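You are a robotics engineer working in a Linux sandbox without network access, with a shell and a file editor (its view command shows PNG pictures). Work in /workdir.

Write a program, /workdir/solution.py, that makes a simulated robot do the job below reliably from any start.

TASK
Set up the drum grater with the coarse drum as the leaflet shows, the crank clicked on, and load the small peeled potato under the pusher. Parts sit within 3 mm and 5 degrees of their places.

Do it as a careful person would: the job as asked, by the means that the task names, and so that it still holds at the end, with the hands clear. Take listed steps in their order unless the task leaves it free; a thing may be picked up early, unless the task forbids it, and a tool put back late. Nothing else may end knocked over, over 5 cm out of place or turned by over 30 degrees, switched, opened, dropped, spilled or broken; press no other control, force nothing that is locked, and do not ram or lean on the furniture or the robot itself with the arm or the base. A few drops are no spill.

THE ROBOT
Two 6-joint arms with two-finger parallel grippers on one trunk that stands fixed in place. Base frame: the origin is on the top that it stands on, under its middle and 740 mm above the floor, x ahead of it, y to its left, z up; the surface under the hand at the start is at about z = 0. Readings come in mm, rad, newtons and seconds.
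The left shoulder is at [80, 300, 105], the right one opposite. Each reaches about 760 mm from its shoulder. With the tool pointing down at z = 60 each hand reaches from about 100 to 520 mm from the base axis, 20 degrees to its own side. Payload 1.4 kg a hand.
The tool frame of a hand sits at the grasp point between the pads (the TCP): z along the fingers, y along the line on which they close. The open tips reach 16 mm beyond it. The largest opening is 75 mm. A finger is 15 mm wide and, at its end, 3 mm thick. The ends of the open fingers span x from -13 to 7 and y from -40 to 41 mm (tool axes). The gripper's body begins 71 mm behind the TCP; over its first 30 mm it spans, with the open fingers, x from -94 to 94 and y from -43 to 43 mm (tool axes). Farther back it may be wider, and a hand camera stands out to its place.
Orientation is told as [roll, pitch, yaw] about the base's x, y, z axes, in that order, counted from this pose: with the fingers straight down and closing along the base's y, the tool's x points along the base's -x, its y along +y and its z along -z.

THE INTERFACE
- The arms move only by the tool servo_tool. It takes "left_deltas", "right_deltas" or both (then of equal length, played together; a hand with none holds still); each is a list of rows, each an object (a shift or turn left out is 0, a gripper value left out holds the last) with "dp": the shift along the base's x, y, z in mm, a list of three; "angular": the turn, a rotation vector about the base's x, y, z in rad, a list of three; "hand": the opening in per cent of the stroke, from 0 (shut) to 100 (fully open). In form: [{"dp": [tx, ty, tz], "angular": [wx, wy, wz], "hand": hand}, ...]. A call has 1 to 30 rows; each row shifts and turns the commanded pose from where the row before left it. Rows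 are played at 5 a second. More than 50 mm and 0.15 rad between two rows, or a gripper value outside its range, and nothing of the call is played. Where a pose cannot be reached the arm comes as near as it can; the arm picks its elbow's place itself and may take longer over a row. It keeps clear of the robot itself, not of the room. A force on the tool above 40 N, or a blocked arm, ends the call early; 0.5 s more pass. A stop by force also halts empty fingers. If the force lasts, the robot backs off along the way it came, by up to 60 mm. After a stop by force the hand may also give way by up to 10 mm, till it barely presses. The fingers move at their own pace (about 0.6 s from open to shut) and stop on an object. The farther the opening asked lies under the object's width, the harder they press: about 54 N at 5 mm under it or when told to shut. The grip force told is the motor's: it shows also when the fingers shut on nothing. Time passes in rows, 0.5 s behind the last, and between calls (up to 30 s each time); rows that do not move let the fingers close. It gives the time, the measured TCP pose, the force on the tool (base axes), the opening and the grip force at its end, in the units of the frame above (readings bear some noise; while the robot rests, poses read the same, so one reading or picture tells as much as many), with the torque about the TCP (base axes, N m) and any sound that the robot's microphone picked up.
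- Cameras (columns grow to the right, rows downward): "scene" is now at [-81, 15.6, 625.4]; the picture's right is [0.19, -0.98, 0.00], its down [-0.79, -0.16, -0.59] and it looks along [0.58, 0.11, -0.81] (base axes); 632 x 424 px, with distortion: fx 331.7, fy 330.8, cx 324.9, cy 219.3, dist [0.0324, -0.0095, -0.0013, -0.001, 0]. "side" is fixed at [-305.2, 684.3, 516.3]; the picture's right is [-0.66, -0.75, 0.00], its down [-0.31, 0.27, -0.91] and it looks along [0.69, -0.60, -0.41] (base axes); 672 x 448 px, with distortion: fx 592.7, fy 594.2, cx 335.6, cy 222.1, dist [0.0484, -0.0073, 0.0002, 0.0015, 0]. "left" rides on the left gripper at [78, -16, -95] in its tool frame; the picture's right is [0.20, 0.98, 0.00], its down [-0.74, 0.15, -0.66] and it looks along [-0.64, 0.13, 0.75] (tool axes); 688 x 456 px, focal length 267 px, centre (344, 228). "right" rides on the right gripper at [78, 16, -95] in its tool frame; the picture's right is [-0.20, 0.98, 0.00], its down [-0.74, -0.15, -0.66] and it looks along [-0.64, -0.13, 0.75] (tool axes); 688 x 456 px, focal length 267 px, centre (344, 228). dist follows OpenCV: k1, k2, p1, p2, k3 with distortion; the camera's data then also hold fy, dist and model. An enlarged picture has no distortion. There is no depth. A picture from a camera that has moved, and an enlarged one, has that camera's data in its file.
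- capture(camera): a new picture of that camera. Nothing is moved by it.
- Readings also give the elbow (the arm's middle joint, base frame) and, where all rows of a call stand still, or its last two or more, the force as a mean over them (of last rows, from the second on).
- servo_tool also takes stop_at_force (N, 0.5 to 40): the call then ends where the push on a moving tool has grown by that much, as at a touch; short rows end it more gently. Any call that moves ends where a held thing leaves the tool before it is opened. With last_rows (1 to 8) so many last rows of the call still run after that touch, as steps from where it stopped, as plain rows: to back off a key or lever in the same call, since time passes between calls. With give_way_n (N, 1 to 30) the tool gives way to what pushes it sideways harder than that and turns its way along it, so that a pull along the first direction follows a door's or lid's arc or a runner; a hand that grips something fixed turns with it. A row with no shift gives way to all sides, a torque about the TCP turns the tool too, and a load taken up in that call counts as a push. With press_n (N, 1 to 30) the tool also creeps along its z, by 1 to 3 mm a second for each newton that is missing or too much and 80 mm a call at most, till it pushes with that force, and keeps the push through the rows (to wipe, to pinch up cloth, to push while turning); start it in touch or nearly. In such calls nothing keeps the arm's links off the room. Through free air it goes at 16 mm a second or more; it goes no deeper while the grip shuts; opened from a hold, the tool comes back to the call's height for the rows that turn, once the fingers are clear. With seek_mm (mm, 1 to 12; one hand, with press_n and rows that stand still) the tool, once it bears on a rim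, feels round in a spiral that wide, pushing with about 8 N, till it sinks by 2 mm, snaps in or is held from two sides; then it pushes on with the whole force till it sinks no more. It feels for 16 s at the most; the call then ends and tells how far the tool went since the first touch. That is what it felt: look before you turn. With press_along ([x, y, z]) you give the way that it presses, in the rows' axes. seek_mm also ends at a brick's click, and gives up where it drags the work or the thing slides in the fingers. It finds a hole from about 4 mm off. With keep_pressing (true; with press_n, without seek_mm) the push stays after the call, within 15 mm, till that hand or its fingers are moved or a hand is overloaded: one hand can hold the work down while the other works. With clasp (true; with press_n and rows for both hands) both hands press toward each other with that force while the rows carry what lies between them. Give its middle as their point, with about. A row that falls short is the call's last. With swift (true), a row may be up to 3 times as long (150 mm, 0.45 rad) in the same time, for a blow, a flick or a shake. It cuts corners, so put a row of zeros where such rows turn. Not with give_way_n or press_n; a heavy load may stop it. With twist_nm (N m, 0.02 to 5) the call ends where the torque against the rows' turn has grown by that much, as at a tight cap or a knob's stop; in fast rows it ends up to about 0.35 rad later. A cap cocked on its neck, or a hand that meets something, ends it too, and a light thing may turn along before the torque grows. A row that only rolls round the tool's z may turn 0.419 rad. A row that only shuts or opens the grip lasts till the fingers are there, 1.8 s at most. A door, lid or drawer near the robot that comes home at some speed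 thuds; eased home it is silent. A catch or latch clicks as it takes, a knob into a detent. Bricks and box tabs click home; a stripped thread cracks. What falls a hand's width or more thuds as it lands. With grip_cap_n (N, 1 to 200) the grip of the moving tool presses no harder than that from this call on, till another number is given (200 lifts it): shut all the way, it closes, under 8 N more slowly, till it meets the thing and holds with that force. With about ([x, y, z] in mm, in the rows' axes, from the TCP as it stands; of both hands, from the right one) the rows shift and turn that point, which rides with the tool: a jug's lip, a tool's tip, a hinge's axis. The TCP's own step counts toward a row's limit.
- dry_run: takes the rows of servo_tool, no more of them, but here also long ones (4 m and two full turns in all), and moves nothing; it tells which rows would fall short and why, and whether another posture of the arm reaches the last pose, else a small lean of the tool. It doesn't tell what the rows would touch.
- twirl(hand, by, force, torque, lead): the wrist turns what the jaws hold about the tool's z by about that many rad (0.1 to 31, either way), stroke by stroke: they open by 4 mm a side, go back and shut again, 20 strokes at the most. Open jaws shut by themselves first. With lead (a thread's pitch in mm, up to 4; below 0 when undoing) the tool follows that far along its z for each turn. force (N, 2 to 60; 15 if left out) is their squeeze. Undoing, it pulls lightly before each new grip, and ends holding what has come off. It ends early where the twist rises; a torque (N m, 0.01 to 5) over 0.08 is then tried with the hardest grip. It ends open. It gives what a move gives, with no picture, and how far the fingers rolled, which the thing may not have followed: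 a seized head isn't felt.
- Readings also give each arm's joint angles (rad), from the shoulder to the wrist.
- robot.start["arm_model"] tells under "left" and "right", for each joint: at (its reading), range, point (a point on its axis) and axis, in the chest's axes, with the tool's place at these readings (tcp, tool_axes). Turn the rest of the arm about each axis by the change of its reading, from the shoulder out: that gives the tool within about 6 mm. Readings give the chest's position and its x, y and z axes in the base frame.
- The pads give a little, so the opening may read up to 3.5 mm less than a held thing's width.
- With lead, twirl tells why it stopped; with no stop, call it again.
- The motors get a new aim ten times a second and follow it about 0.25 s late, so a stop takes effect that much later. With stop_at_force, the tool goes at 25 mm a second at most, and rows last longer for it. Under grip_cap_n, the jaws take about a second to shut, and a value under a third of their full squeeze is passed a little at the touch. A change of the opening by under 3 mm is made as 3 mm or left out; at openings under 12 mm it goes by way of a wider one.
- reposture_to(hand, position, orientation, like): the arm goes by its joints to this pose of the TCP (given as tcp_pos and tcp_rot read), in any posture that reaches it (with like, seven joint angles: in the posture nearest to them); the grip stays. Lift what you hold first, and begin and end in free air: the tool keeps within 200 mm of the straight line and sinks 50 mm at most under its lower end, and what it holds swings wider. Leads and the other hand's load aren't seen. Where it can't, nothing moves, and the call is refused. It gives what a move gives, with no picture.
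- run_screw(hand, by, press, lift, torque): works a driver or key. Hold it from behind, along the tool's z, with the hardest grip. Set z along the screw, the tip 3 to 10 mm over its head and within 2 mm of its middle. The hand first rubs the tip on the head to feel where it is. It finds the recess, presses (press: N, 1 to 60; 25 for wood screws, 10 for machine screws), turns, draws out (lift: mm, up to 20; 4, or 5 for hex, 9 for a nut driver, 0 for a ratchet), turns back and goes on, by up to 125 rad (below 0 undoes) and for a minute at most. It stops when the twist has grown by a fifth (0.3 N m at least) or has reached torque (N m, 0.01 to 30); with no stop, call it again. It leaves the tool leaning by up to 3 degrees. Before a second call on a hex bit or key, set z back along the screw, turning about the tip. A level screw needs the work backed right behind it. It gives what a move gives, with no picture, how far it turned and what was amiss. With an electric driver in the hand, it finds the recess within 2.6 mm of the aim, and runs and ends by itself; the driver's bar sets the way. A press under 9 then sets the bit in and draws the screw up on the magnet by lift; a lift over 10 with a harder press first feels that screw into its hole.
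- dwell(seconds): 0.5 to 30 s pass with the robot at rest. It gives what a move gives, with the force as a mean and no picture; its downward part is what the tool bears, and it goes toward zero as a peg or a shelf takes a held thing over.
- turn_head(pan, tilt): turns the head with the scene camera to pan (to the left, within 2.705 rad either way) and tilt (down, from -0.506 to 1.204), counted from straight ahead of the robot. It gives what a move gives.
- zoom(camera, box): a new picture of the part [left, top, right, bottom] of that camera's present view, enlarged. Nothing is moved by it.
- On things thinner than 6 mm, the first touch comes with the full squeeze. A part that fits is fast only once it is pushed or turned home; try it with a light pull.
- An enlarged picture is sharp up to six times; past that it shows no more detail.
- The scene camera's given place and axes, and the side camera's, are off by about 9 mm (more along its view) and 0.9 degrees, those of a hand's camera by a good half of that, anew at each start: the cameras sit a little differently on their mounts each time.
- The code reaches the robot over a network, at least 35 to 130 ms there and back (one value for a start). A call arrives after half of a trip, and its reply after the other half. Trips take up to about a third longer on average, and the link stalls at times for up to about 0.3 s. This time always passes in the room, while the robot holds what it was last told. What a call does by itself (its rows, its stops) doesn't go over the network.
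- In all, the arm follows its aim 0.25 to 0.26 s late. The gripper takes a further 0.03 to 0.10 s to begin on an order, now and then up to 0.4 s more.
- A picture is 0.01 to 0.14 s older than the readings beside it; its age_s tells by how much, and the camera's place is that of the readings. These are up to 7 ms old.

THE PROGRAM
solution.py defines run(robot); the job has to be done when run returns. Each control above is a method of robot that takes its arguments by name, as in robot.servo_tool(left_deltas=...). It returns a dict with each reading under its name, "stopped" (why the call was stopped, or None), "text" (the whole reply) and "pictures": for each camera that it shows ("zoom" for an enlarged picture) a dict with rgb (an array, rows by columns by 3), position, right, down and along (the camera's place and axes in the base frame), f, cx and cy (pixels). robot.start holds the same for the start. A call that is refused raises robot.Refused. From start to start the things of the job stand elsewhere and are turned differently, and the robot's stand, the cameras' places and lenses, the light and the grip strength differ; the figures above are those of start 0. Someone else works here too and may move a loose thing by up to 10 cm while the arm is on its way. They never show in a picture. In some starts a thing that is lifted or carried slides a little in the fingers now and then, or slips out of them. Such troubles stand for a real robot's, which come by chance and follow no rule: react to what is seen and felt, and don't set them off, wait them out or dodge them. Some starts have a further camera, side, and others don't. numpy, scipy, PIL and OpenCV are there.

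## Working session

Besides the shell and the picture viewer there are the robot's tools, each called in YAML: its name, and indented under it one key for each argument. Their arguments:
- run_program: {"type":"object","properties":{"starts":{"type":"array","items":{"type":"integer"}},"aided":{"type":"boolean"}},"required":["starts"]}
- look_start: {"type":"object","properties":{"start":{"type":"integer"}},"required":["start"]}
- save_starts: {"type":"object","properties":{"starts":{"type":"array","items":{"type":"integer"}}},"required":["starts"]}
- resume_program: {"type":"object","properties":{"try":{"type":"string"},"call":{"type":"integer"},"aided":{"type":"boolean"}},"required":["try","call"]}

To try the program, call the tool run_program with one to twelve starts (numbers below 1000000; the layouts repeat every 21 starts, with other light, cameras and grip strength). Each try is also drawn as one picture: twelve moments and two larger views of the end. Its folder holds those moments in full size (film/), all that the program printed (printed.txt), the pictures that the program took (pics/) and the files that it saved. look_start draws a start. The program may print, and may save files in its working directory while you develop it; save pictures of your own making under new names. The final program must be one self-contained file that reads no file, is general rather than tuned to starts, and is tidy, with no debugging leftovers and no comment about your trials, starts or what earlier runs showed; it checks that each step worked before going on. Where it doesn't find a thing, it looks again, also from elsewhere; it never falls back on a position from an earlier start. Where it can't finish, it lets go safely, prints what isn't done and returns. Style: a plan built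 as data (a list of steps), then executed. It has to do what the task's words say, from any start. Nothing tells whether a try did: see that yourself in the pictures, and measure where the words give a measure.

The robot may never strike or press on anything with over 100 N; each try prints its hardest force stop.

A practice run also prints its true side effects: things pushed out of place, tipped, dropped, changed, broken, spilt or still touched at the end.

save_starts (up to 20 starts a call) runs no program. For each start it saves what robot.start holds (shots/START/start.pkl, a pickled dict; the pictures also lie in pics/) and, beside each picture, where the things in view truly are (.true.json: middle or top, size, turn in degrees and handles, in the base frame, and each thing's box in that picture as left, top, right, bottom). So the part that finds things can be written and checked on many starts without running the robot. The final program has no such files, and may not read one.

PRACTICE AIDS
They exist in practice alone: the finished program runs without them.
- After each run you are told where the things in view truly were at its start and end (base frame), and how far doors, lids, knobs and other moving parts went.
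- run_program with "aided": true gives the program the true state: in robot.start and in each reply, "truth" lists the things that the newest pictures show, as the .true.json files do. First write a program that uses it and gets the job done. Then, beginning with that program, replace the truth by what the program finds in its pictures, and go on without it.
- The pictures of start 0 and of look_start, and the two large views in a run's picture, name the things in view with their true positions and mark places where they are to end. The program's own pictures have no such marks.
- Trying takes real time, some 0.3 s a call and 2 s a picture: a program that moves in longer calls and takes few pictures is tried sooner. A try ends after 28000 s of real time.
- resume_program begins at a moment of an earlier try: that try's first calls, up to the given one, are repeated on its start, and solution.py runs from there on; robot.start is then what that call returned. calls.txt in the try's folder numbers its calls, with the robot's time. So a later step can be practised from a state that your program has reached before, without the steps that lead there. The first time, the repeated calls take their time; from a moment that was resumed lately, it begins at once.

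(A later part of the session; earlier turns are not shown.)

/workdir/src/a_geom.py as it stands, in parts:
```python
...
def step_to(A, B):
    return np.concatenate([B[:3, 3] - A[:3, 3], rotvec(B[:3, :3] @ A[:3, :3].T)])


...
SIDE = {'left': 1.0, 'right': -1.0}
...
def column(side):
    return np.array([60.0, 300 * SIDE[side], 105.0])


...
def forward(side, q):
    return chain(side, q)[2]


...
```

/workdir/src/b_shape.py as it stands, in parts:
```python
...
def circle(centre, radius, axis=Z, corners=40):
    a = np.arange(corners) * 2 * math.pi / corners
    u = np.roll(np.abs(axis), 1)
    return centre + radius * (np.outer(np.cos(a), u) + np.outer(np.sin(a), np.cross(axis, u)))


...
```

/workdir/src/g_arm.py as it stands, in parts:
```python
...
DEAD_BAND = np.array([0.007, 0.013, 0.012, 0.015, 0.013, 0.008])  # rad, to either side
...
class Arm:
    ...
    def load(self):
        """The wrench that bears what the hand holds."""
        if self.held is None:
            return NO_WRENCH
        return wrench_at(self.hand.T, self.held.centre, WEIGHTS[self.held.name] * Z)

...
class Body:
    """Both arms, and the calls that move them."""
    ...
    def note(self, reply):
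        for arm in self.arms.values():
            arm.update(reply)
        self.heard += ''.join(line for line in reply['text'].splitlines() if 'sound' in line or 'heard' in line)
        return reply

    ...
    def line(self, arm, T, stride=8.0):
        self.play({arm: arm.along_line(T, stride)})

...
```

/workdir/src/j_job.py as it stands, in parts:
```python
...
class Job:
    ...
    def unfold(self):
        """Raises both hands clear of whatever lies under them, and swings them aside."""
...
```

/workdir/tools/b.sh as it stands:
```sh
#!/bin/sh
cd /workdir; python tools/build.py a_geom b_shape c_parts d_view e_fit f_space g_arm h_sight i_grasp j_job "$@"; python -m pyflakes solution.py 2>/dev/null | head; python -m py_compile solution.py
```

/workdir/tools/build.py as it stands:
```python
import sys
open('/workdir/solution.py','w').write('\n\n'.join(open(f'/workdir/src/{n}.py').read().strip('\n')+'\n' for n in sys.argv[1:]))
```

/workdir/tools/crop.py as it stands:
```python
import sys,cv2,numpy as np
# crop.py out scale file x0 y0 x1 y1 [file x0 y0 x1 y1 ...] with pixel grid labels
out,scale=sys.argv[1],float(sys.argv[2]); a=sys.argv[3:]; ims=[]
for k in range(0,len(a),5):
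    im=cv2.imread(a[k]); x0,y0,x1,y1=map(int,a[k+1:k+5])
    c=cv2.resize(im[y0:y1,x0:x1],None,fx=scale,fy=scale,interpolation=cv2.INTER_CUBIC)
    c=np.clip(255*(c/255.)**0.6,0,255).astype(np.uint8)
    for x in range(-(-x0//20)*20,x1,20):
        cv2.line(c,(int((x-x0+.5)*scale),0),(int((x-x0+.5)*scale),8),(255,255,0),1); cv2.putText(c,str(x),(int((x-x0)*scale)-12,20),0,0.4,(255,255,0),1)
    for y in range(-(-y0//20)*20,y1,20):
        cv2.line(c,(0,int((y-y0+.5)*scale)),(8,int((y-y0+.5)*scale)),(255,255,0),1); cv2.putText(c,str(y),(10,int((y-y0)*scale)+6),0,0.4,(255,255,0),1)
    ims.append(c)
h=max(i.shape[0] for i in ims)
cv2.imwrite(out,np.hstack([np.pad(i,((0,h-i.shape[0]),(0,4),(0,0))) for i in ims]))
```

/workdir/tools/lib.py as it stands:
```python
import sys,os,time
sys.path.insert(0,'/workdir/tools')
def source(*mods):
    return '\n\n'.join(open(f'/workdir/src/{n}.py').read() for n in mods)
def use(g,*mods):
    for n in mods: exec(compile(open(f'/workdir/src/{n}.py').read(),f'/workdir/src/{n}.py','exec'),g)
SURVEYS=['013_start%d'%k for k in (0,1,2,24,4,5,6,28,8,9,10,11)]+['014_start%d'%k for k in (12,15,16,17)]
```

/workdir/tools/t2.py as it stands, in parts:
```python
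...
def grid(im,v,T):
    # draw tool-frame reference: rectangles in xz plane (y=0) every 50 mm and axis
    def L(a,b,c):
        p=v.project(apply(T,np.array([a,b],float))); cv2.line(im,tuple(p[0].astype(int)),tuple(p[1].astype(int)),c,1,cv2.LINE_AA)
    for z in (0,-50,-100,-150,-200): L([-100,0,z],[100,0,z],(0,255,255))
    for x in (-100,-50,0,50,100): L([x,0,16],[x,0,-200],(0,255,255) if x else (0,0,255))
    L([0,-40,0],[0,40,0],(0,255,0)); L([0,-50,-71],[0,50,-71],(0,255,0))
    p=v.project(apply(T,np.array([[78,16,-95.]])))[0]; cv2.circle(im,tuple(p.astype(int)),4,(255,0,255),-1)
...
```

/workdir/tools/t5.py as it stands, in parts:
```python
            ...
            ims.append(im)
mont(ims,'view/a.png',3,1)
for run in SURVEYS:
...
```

```bash
cd /workdir
cat > src/dev_e9.py <<'E'
import pickle
def run(robot):
    job=Job.__new__(Job); job.body=B=Body(robot); job.arms=B.arms
    class S: 
        def calibrate_hands(s): pass
    for a in B.arms.values(): a.adapt=lambda:None
    job.sight=S(); job.unfold()
    rng=np.random.default_rng(int(abs(robot.start['left_tcp_pos'][2]*10))); out=[]; arms=list(B.arms.values())
    def go(aims,n,tag):
        rows={}
        for a,q in zip(arms,aims):
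            rows[a.side+'_deltas']=r=[]
            for k in np.linspace(a.aim,q,n+1)[1:]:
                s=step_to(forward(a.side,a.aim),forward(a.side,k)); a.aim=k
                r.append({'dp':s[:3].tolist(),'angular':s[3:].tolist()})
        rep=B.note(robot.servo_tool(**rows))
        if 'reach' in rep['text'] or 'stopped' in rep['text']: print(rep['text'][:200])
        out.append((tag,n,[a.aim.copy() for a in arms],[a.read.copy() for a in arms],[rep[a.side+'_joint angles'] for a in arms]))
    for n in range(9):
        qs=[]
        for a in arms:
            m=-SIDE[a.side]
            while True:
                q=np.array([m*rng.uniform(-1.7,-1.0),rng.uniform(-0.3,0.7),rng.uniform(0.9,2.0),rng.uniform(-0.8,1.3),rng.uniform(-0.7,0.7),rng.uniform(-1.2,1.2)])
                T=forward(a.side,q)
                if 170<T[2,3]<330 and np.linalg.norm(T[:2,3]-column(a.side)[:2])<(480 if m>0 else 380) and T[2,2]<0.1: break
            qs.append(q)
        for h in (0.5,1): go([a.aim+h*(q-a.aim) for a,q in zip(arms,qs)],28,'big')
        for k in range(26):
            d=[]
            for a in arms:
                s=rng.choice([-1,0,1],6); want=s*rng.uniform(0.002,0.02,6)
                d.append(a.read+(a.aim-a.read)*0+want+s*DEAD_BAND*1.2)
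            go(d,int(rng.choice([1,2,3])),'small')
    pickle.dump(out,open('aims.pkl','wb'))
E
tools/b.sh dev_e9
```

```text
(no output)
```

run_program:
  starts: [0,1]

```text
start 0: the program ran to its end; ended at 357 s after 254 calls; force stops 0; side effects: none; picture: runs/018_start0/film.png
truly, at the start (base frame, mm): drum grater base middle [289.0, 38.0, 52.0], turned 10.0 degrees; small steel bowl middle [406.0, 346.0, 35.0], turned -90.0 degrees; grater housing middle [433.0, -146.0, 88.0], turned -128.0 degrees; locking pin middle [282.0, -155.0, 31.0], turned -79.0 degrees; coarse grating drum middle [303.0, 216.0, 41.0], turned 91.0 degrees; small peeled potato middle [190.0, 336.0, 20.0], turned 83.0 degrees; potato pusher middle [398.0, -300.0, 47.0], turned -83.0 degrees; grater crank middle [315.0, -275.0, 21.0], turned 7.0 degrees; fine grating drum middle [408.0, 216.0, 41.0], turned 91.0 degrees; drum board middle [358.0, 274.0, 12.0], turned -90.0 degrees; housing board middle [361.0, -211.0, 13.0], turned -83.0 degrees; drum grater leaflet middle [602.0, 294.0, 133.0], turned -93.0 degrees; sev press leaflet middle [607.0, -173.0, 133.0], turned -90.0 degrees; orange napkin middle [324.0, 519.0, 17.0], its own corners [[425.0, 587.0, 1.0], [378.0, 512.0, 1.0], [258.0, 430.0, 1.0], [213.0, 533.0, 1.0]], 28% lying open
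truly, at the end (base frame, mm): drum grater base middle [289.0, 38.0, 52.0], turned 10.0 degrees; small steel bowl middle [406.0, 346.0, 35.0], turned -90.0 degrees; grater housing middle [433.0, -146.0, 88.0], turned -128.0 degrees; locking pin middle [282.0, -155.0, 31.0], turned -79.0 degrees; coarse grating drum middle [303.0, 216.0, 41.0], turned 91.0 degrees; small peeled potato middle [190.0, 336.0, 20.0], turned 83.0 degrees; potato pusher middle [398.0, -300.0, 47.0], turned -83.0 degrees; grater crank middle [315.0, -275.0, 21.0], turned 7.0 degrees; orange napkin middle [324.0, 519.0, 17.0], its own corners [[425.0, 587.0, 1.0], [378.0, 512.0, 1.0], [258.0, 430.0, 1.0], [213.0, 533.0, 1.0]], 28% lying open; drum board middle [358.0, 274.0, 12.0], turned -90.0 degrees
time_s: 239.5
left_tcp_pos: [178.1, 559.7, 219.6]
left_tcp_rot: [0.092, -0.457, 1.056]
left_ft_force: [-0.8, -0.3, 0.0]
left_ft_torque: [0.02, 0.0, -0.01]
left_opening: 75.0
left_finger_force: 0.0
lef
time_s: 273.0
left_tcp_pos: [161.9, 644.3, 335.7]
left_tcp_rot: [-0.419, -0.56, 2.45]
left_ft_force: [-0.2, 0.6, -2.7]
left_ft_torque: [0.0, -0.03, -0.01]
left_opening: 75.0
left_finger_force: 0.1
lef
time_s: 276.9
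left_tcp_pos: [151.6, 656.2, 317.7]
left_tcp_rot: [-0.339, -0.583, 2.461]
left_ft_force: [-0.9, -0.3, 0.5]
left_ft_torque: [-0.02, -0.01, -0.02]
left_opening: 75.0
left_finger_force: 0.1

start 1: the program ran to its end; ended at 354 s after 254 calls; force stops 0; side effects: none; picture: runs/018_start1/film.png
truly, at the start (base frame, mm): drum grater base middle [211.0, -136.0, 52.0], turned -21.0 degrees; small steel bowl middle [356.0, 196.0, 35.0], turned -90.0 degrees; grater housing middle [375.0, -325.0, 88.0], turned -78.0 degrees; locking pin middle [231.0, -310.0, 31.0], turned -88.0 degrees; coarse grating drum middle [253.0, 66.0, 41.0], turned 90.0 degrees; small peeled potato middle [173.0, 69.0, 23.0], turned -172.0 degrees; potato pusher middle [354.0, -474.0, 47.0], turned -118.0 degrees; grater crank middle [244.0, -433.0, 21.0], turned -2.0 degrees; orange napkin middle [274.0, 369.0, 17.0], its own corners [[375.0, 437.0, 1.0], [328.0, 362.0, 1.0], [208.0, 280.0, 1.0], [163.0, 383.0, 1.0]], 28% lying open; drum grater leaflet middle [549.0, 140.0, 133.0], turned -89.0 degrees; drum board middle [308.0, 124.0, 12.0], turned -90.0 degrees; fine grating drum middle [358.0, 66.0, 41.0], turned 90.0 degrees; housing board middle [300.0, -376.0, 13.0], turned -92.0 degrees
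truly, at the end (base frame, mm): drum grater base middle [211.0, -136.0, 52.0], turned -21.0 degrees; small steel bowl middle [356.0, 196.0, 35.0], turned -90.0 degrees; grater housing middle [375.0, -325.0, 88.0], turned -78.0 degrees; locking pin middle [231.0, -310.0, 31.0], turned -88.0 degrees; coarse grating drum middle [253.0, 66.0, 41.0], turned 90.0 degrees; small peeled potato middle [173.0, 69.0, 23.0], turned -172.0 degrees; potato pusher middle [354.0, -474.0, 47.0], turned -118.0 degrees; grater crank middle [244.0, -433.0, 21.0], turned -2.0 degrees; orange napkin middle [274.0, 369.0, 17.0], its own corners [[375.0, 437.0, 1.0], [328.0, 362.0, 1.0], [208.0, 280.0, 1.0], [163.0, 383.0, 1.0]], 28% lying open; housing board middle [300.0, -376.0, 13.0], turned -92.0 degrees
```

```bash
cd /workdir; cat > tools/t12.py <<'E'
from lib import *
import pickle
use(globals(),'a_geom')
import matplotlib; matplotlib.use('Agg'); import matplotlib.pyplot as plt
D=pickle.load(open('runs/018_start1/aims.pkl','rb'))
fig,ax=plt.subplots(6,2,figsize=(16,13))
for s in range(2):
    A=np.array([d[2][s] for d in D]); R=np.array([d[3][s] for d in D]); dR=np.diff(R,axis=0,prepend=R[:1]); big=np.array([d[0]=='big' for d in D])
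    for j in range(6):
        e=(A-R)[:,j]*1000; c=np.where(dR[:,j]>0.0012,'r',np.where(dR[:,j]<-0.0012,'b','0.7'))
        ax[j,s].scatter(np.arange(len(e)),e,c=c,s=np.where(big,50,9)); ax[j,s].grid(); ax[j,s].set_ylim(-45,45)
plt.tight_layout(); plt.savefig('view/a.png',dpi=85)
E
python tools/t12.py
```

```text
Traceback (most recent call last):
  File "/workdir/tools/t12.py", line 4, in <module>
    import matplotlib; matplotlib.use('Agg'); import matplotlib.pyplot as plt
    ^^^^^^^^^^^^^^^^^
ModuleNotFoundError: No module named 'matplotlib'
```

View /workdir/view/a.png

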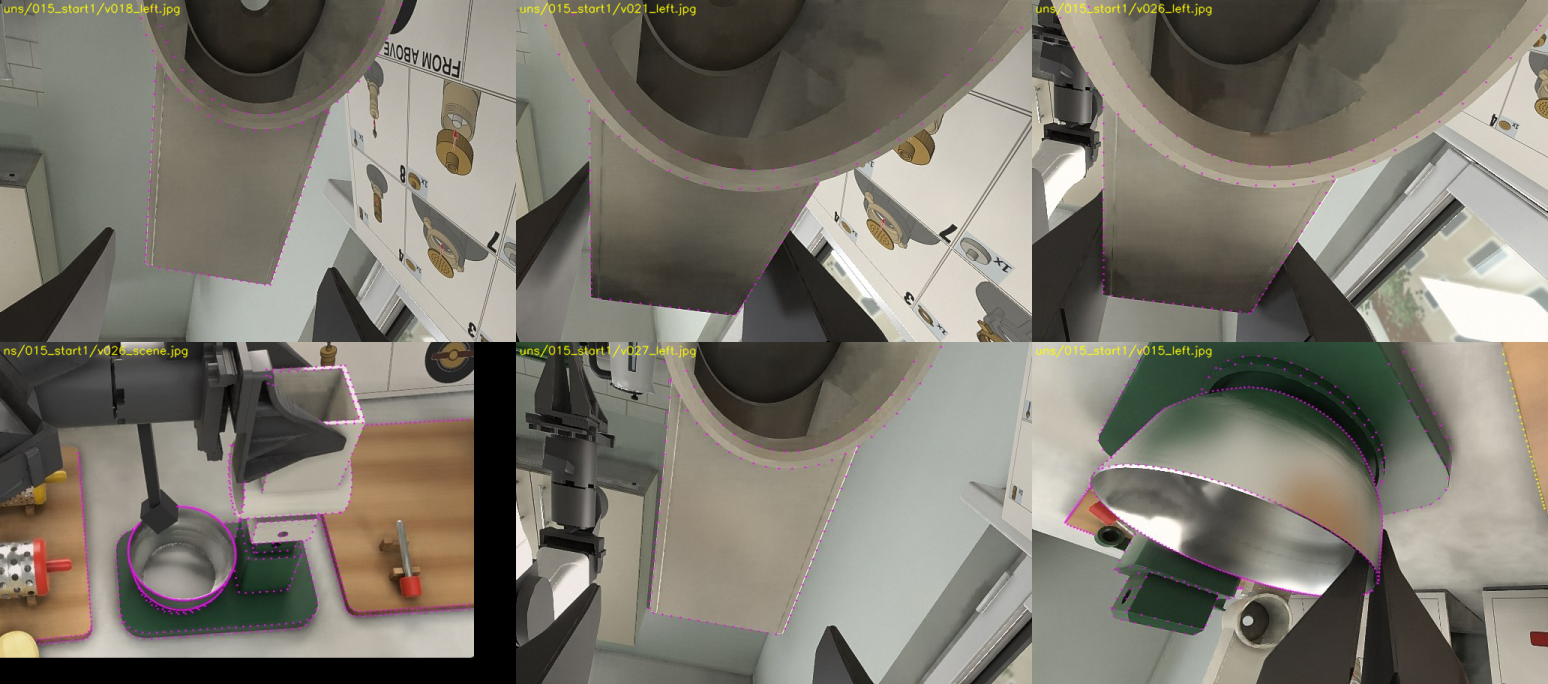

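```bash
cd /workdir; cat > tools/t12.py <<'E'
from lib import *
import pickle
use(globals(),'a_geom')
D=pickle.load(open('runs/018_start1/aims.pkl','rb'))
im=np.full((6*170,1560,3),255,np.uint8)
for s in range(2):
    A=np.array([d[2][s] for d in D]); R=np.array([d[3][s] for d in D]); dR=np.diff(R,axis=0,prepend=R[:1]); big=np.array([d[0]=='big' for d in D])
    for j in range(6):
        y0=170*j+85; x0=780*s+10
        for g in (-30,-20,-10,0,10,20,30): cv2.line(im,(x0,y0-int(g*2.4)),(x0+760,y0-int(g*2.4)),(0,0,0) if g==0 else (215,215,215))
        for k,e in enumerate((A-R)[:,j]*1000):
            c=(0,0,255) if dR[k,j]>0.0012 else (255,0,0) if dR[k,j]<-0.0012 else (0,170,0)
            cv2.circle(im,(x0+3*k,y0-int(e*2.4)),5 if big[k] else 2,c,1 if big[k] else -1)
cv2.imwrite('view/a.png',im)
E
python tools/t12.py
```

```text
(no output)
```

View /workdir/view/a.png

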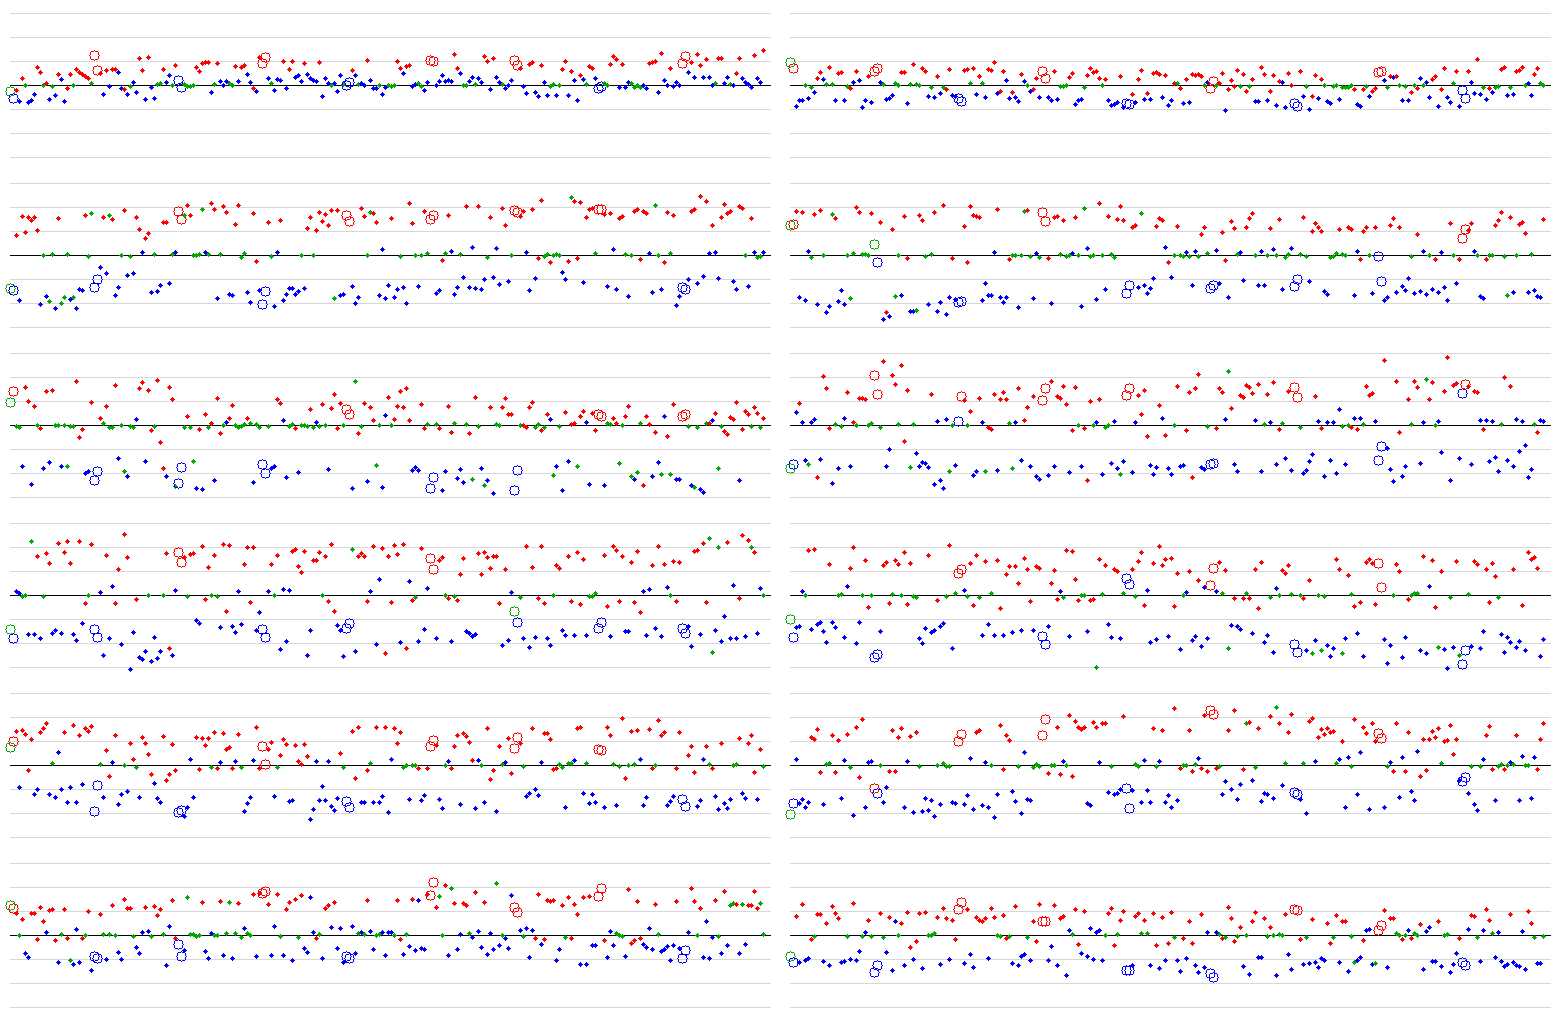

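```bash
cd /workdir; cat src/kin0.py; cat >> tools/t12.py <<'E'
np.set_printoptions(precision=1,suppress=True,linewidth=200)
for s in range(2):
    A=np.array([d[2][s] for d in D]); R=np.array([d[3][s] for d in D]); J=np.array([d[4][s] for d in D])[:,[0,1,3,4,5,6]]
    M=np.linalg.lstsq(np.c_[J,np.ones(len(J))],R,rcond=None)[0]; Jc=np.c_[J,np.ones(len(J))]@M
    print(np.round(M,2)) if s==0 else None
    print('ik-joint noise',(R-Jc).std(0)*1000)
    for name,Q in (('ik',R),('joints',Jc)):
        small=np.array([d[0]=='small' for d in D]); want=(A[1:]-R[:-1]); stay=(np.abs(want)<1e-9)&small[1:,None]; dQ=np.diff(Q,axis=0)
        print(name,'stay sd',np.array([dQ[stay[:,j],j].std() for j in range(6)])*1000,'mean',np.array([dQ[stay[:,j],j].mean() for j in range(6)])*1000)
        out=[]
        for j in range(6):
            r=[]
            for sg in (1,-1):
                k=np.flatnonzero((np.sign(want[:,j])==sg)&~stay[:,j]&small[1:]&(dQ[:,j]*sg>0.002))+1; e=(A-Q)[k,j]; r.append(np.diff(e).std()/2**.5*1000)
            out.append(np.mean(r))
        print(name,'land sd',np.array(out))
E
python tools/t12.py
```

```text
import numpy as np
from scipy.spatial.transform import Rotation as Rot
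DOWN = np.diag([-1.0, 1.0, -1.0])
def rpy(r): return Rot.from_euler('xyz', r).as_matrix() @ DOWN
def pose(R=np.eye(3), p=(0,0,0)):
    T=np.eye(4); T[:3,:3]=R; T[:3,3]=p; return T
SIDE={'left':1.0,'right':-1.0}
UPPER,FORE,BEND,WRIST,TOOL_Z,TOOL_X=264.0,252.24,0.24017,74.04,166.3,44.0
def canon(arm,j):
    s=SIDE[arm]
    return np.array([-s*j[0],j[1],j[3],j[4],s*(j[5]-np.pi/2),-s*j[6]])
def fk(arm,q):
    q=np.asarray(q,float)
    c,s=np.cos(q[0]),np.sin(q[0])
    e=np.array([c,s,0]); n=np.array([-s,c,0]); up=np.array([0,0,1.])
    d=lambda a: np.sin(a)*e+np.cos(a)*up
    sh=np.array([60,300*SIDE[arm],105.])+20*e
    el=sh+UPPER*d(q[1]); w4=el+FORE*d(q[1]+q[2]-BEND); a=q[1]+q[2]+q[3]
    w5=w4+WRIST*d(a)
    z=np.cos(q[4])*d(a)+np.sin(q[4])*n
    x0=d(a+np.pi/2); y0=np.cross(z,x0)
    x=np.cos(q[5])*x0+np.sin(q[5])*y0
    return pose(np.c_[x,np.cross(z,x),z], w5+TOOL_Z*z+TOOL_X*x)
[[-1.   0.   0.   0.  -0.   0. ]
 [ 0.   1.   0.  -0.   0.   0. ]
 [ 0.  -0.   1.  -0.   0.  -0. ]
 [-0.  -0.  -0.   1.   0.  -0. ]
 [-0.  -0.   0.  -0.   1.   0. ]
 [-0.  -0.   0.  -0.   0.  -1. ]
 [-0.   0.   0.   0.  -1.6 -0. ]]
ik-joint noise [0.8 1.  1.1 1.1 1.1 0.9]
ik stay sd [1.7 1.4 1.7 2.9 2.3 1.7] mean [-1.3 -0.3  0.6  0.5  0.5 -0.5]
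ik land sd [2.  2.8 3.8 3.8 2.9 2.6]
joints stay sd [1.9 1.3 1.3 2.6 2.1 1.8] mean [-1.4 -0.1  0.6  0.4  0.5 -0.5]
joints land sd [2.  2.7 3.9 3.8 3.  2.5]
ik-joint noise [0.7 0.8 1.1 1.1 1.1 0.9]
ik stay sd [1.6 1.3 2.1 2.3 2.3 2. ] mean [ 0.3 -0.1 -0.4  0.8 -0.1  0.2]
ik land sd [1.7 2.4 3.7 3.2 3.1 2.4]
joints stay sd [1.7 1.2 2.  2.  2.1 1.9] mean [ 0.4 -0.   0.   0.6 -0.3  0.2]
joints land sd [1.8 2.4 3.7 3.1 2.8 2.5]
```

```bash
cd /workdir; cat >> tools/t12.py <<'E'
print()
for s in range(2):
    A=np.array([d[2][s] for d in D]); Q=np.array([d[3][s] for d in D]); N=np.array([d[1] for d in D]); small=np.array([d[0]=='small' for d in D]); blk=np.arange(len(D))//28
    want=np.vstack([np.zeros(6),A[1:]-Q[:-1]]); dQ=np.diff(Q,axis=0,prepend=Q[:1]); dA=np.diff(A,axis=0,prepend=A[:1])
    for j in range(6):
        k=np.flatnonzero(small&(np.abs(want[:,j])>1e-9)&(dQ[:,j]*np.sign(want[:,j])>0.002)); sg=np.sign(want[k,j]); e=(A-Q)[k,j]*1000
        base=np.c_[np.eye(9)[blk[k]],sg]
        def r(Xm): 
            c=np.linalg.lstsq(Xm,e,rcond=None)[0]; return np.sqrt(((e-Xm@c)**2).sum()/(len(e)-Xm.shape[1])),c
        a,c0=r(base); b,c=r(np.c_[base,want[k,j]*1000,dA[k,j]*1000,sg*(N[k]-2)]); d,c2=r(np.c_[base,want[k,j]*1000,dA[k]*1000,np.delete(dQ[k],j,1)*1000])
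        print(s,j,'band %.1f sd %.1f | own %.1f'%(c0[9],a,b),np.round(c[-3:]*[100,100,1],1),'| all %.1f'%d,np.round(c2[-11:]*100), 'sag',np.round(c0[:9]))
E
python tools/t12.py | tail -12
```

```text
0 0 band 5.1 sd 2.0 | own 2.0 [-4.2  3.4  0.1] | all 2.0 [ 3. -1. -0.  1. -3. -1.  4. -0. -2.  5. -1.] sag [-1.  2.  4.  5.  4.  6.  2.  5.  6.]
0 1 band 15.6 sd 3.2 | own 3.1 [ 9.8  0.9 -0.3] | all 3.1 [-4.  1. -2.  2.  0. -0.  8.  9. -2. -4.  1.] sag [-2.  1.  1. -0.  0.  3.  4.  1.  4.]
0 2 band 14.7 sd 3.6 | own 3.7 [-3.   1.1 -0. ] | all 3.7 [-1. -1.  0. -6. -1.  1.  3.  2. 14.  1. -1.] sag [ -3.  -2. -10.  -5.  -6.  -7.  -9. -10. -11.]
0 3 band 17.4 sd 3.6 | own 3.3 [14.   4.  -0.8] | all 3.3 [  8.   2.  -1.   4.   1.   0. -12.  -8.   7.  -4.   1.] sag [ 1. -4.  2. -1.  0. -2. -1. -0.  2.]
0 4 band 13.0 sd 3.0 | own 2.9 [ 6.1  3.8 -0.9] | all 2.9 [-15.  -2.  -1.  -2.   4.  -4.  20.   6.  -2.   4.   8.] sag [ 2. -2. -2. -5. -1. -3. -0.  0. -3.]
0 5 band 10.7 sd 2.5 | own 2.3 [ 6.4  7.4 -0.4] | all 2.2 [ 5.  1.  2.  1. -3.  7. -7.  4. -3.  1.  2.] sag [-1.  1.  3.  3.  4.  6.  3.  4.  4.]
1 0 band 5.7 sd 1.6 | own 1.6 [-1.1 -3.1  0.2] | all 1.5 [-5.  0.  0.  1. -3.  0. -1.  1. -1.  3. -3.] sag [-1.  1.  0. -1. -1. -2. -1. -1.  1.]
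1 1 band 15.6 sd 3.4 | own 3.5 [-1.5 -0.6  0.3] | all 3.5 [-2. -1. -0.  4.  1.  0.  3.  2. -9. -3. -1.] sag [-2. -4. -1.  0. -0. -0. -2. -0. -2.]
1 2 band 16.0 sd 4.0 | own 3.9 [26.7 -1.1 -0. ] | all 3.7 [ 2. -4. -1. -6. -1. -4.  0. 11. 13.  5.  8.] sag [-3.  0. -5. -3. -2. -2. -2. -0.  0.]
1 3 band 15.8 sd 3.5 | own 3.4 [ 7.   3.4 -1. ] | all 3.3 [ 1.  3. -1.  3. -4.  0.  4. -6.  7.  0.  5.] sag [ 1. -0. -2. -2. -3. -3. -5. -6. -4.]
1 4 band 14.9 sd 3.1 | own 3.0 [ 9.4  4.4 -0.4] | all 2.8 [-13.  -0.  -2.  -1.   4.  -3.  18.   4.  -2.   4.   9.] sag [-1. -2. -1.  2.  2.  4. -0. -1. -0.]
1 5 band 9.9 sd 2.3 | own 2.0 [14.4  6.2 -0.3] | all 1.9 [ 5.  2.  1. -0. -1.  7. -6. -8. -3.  3.  1.] sag [-1. -2. -1. -0. -2. -3. -2. -3. -2.]
```

```bash
cd /workdir; cat >> tools/t12.py <<'E'
print()
for j in range(6):
  P=[]
  for s in range(2):
    A=np.array([d[2][s] for d in D]); Q=np.array([d[3][s] for d in D]); small=np.array([d[0]=='small' for d in D])
    want=np.vstack([np.zeros(6),A[1:]-Q[:-1]]); dQ=np.diff(Q,axis=0,prepend=Q[:1])
    k=np.flatnonzero(small&(np.abs(want[:,j])>1e-9)&(dQ[:,j]*np.sign(want[:,j])>0.002)); sg=np.sign(want[k,j]); e=(A-Q)[k,j]*1000
    for a,b in itertools.combinations(range(len(k)),2):
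        if k[a]//28==k[b]//28 and sg[a]==sg[b]: P.append((abs(A[k[a],j]-A[k[b],j])*1000,abs(k[a]-k[b]),e[a]-e[b]))
  P=np.array(P); bins=[0,2,4,7,10,15,20,30,45,70,200]
  print(j,np.array([np.sqrt((P[(P[:,0]>=a)&(P[:,0]<b),2]**2).mean()/2) for a,b in zip(bins,bins[1:])]),'time',np.array([np.sqrt((P[P[:,1]==t,2]**2).mean()/2) for t in (1,2,3,5,10)]))
E
python tools/t12.py | tail -6
```

```text
0 [1.7 1.7 1.7 1.7 1.6 1.7 2.  1.8 2.1 2.1] time [1.6 1.8 1.9 1.8 1.9]
1 [3.1 2.6 2.8 3.  2.8 2.8 2.6 2.6 2.7 2.8] time [2.7 2.4 2.7 2.9 2.5]
2 [4.2 4.  3.4 2.9 3.8 4.2 4.1 4.  4.  3.6] time [3.4 4.  4.  3.7 4. ]
3 [3.6 3.5 3.6 3.2 3.3 3.3 3.1 3.4 3.4 3. ] time [3.7 3.6 3.2 3.1 3.4]
4 [3.2 3.  2.8 2.7 2.6 2.9 2.8 3.  2.8 3.4] time [2.9 2.9 3.  3.2 2.9]
5 [2.6 2.2 2.6 2.5 2.3 2.2 2.4 2.3 2.5 2.7] time [2.6 2.5 2.7 2.8 2. ]
```

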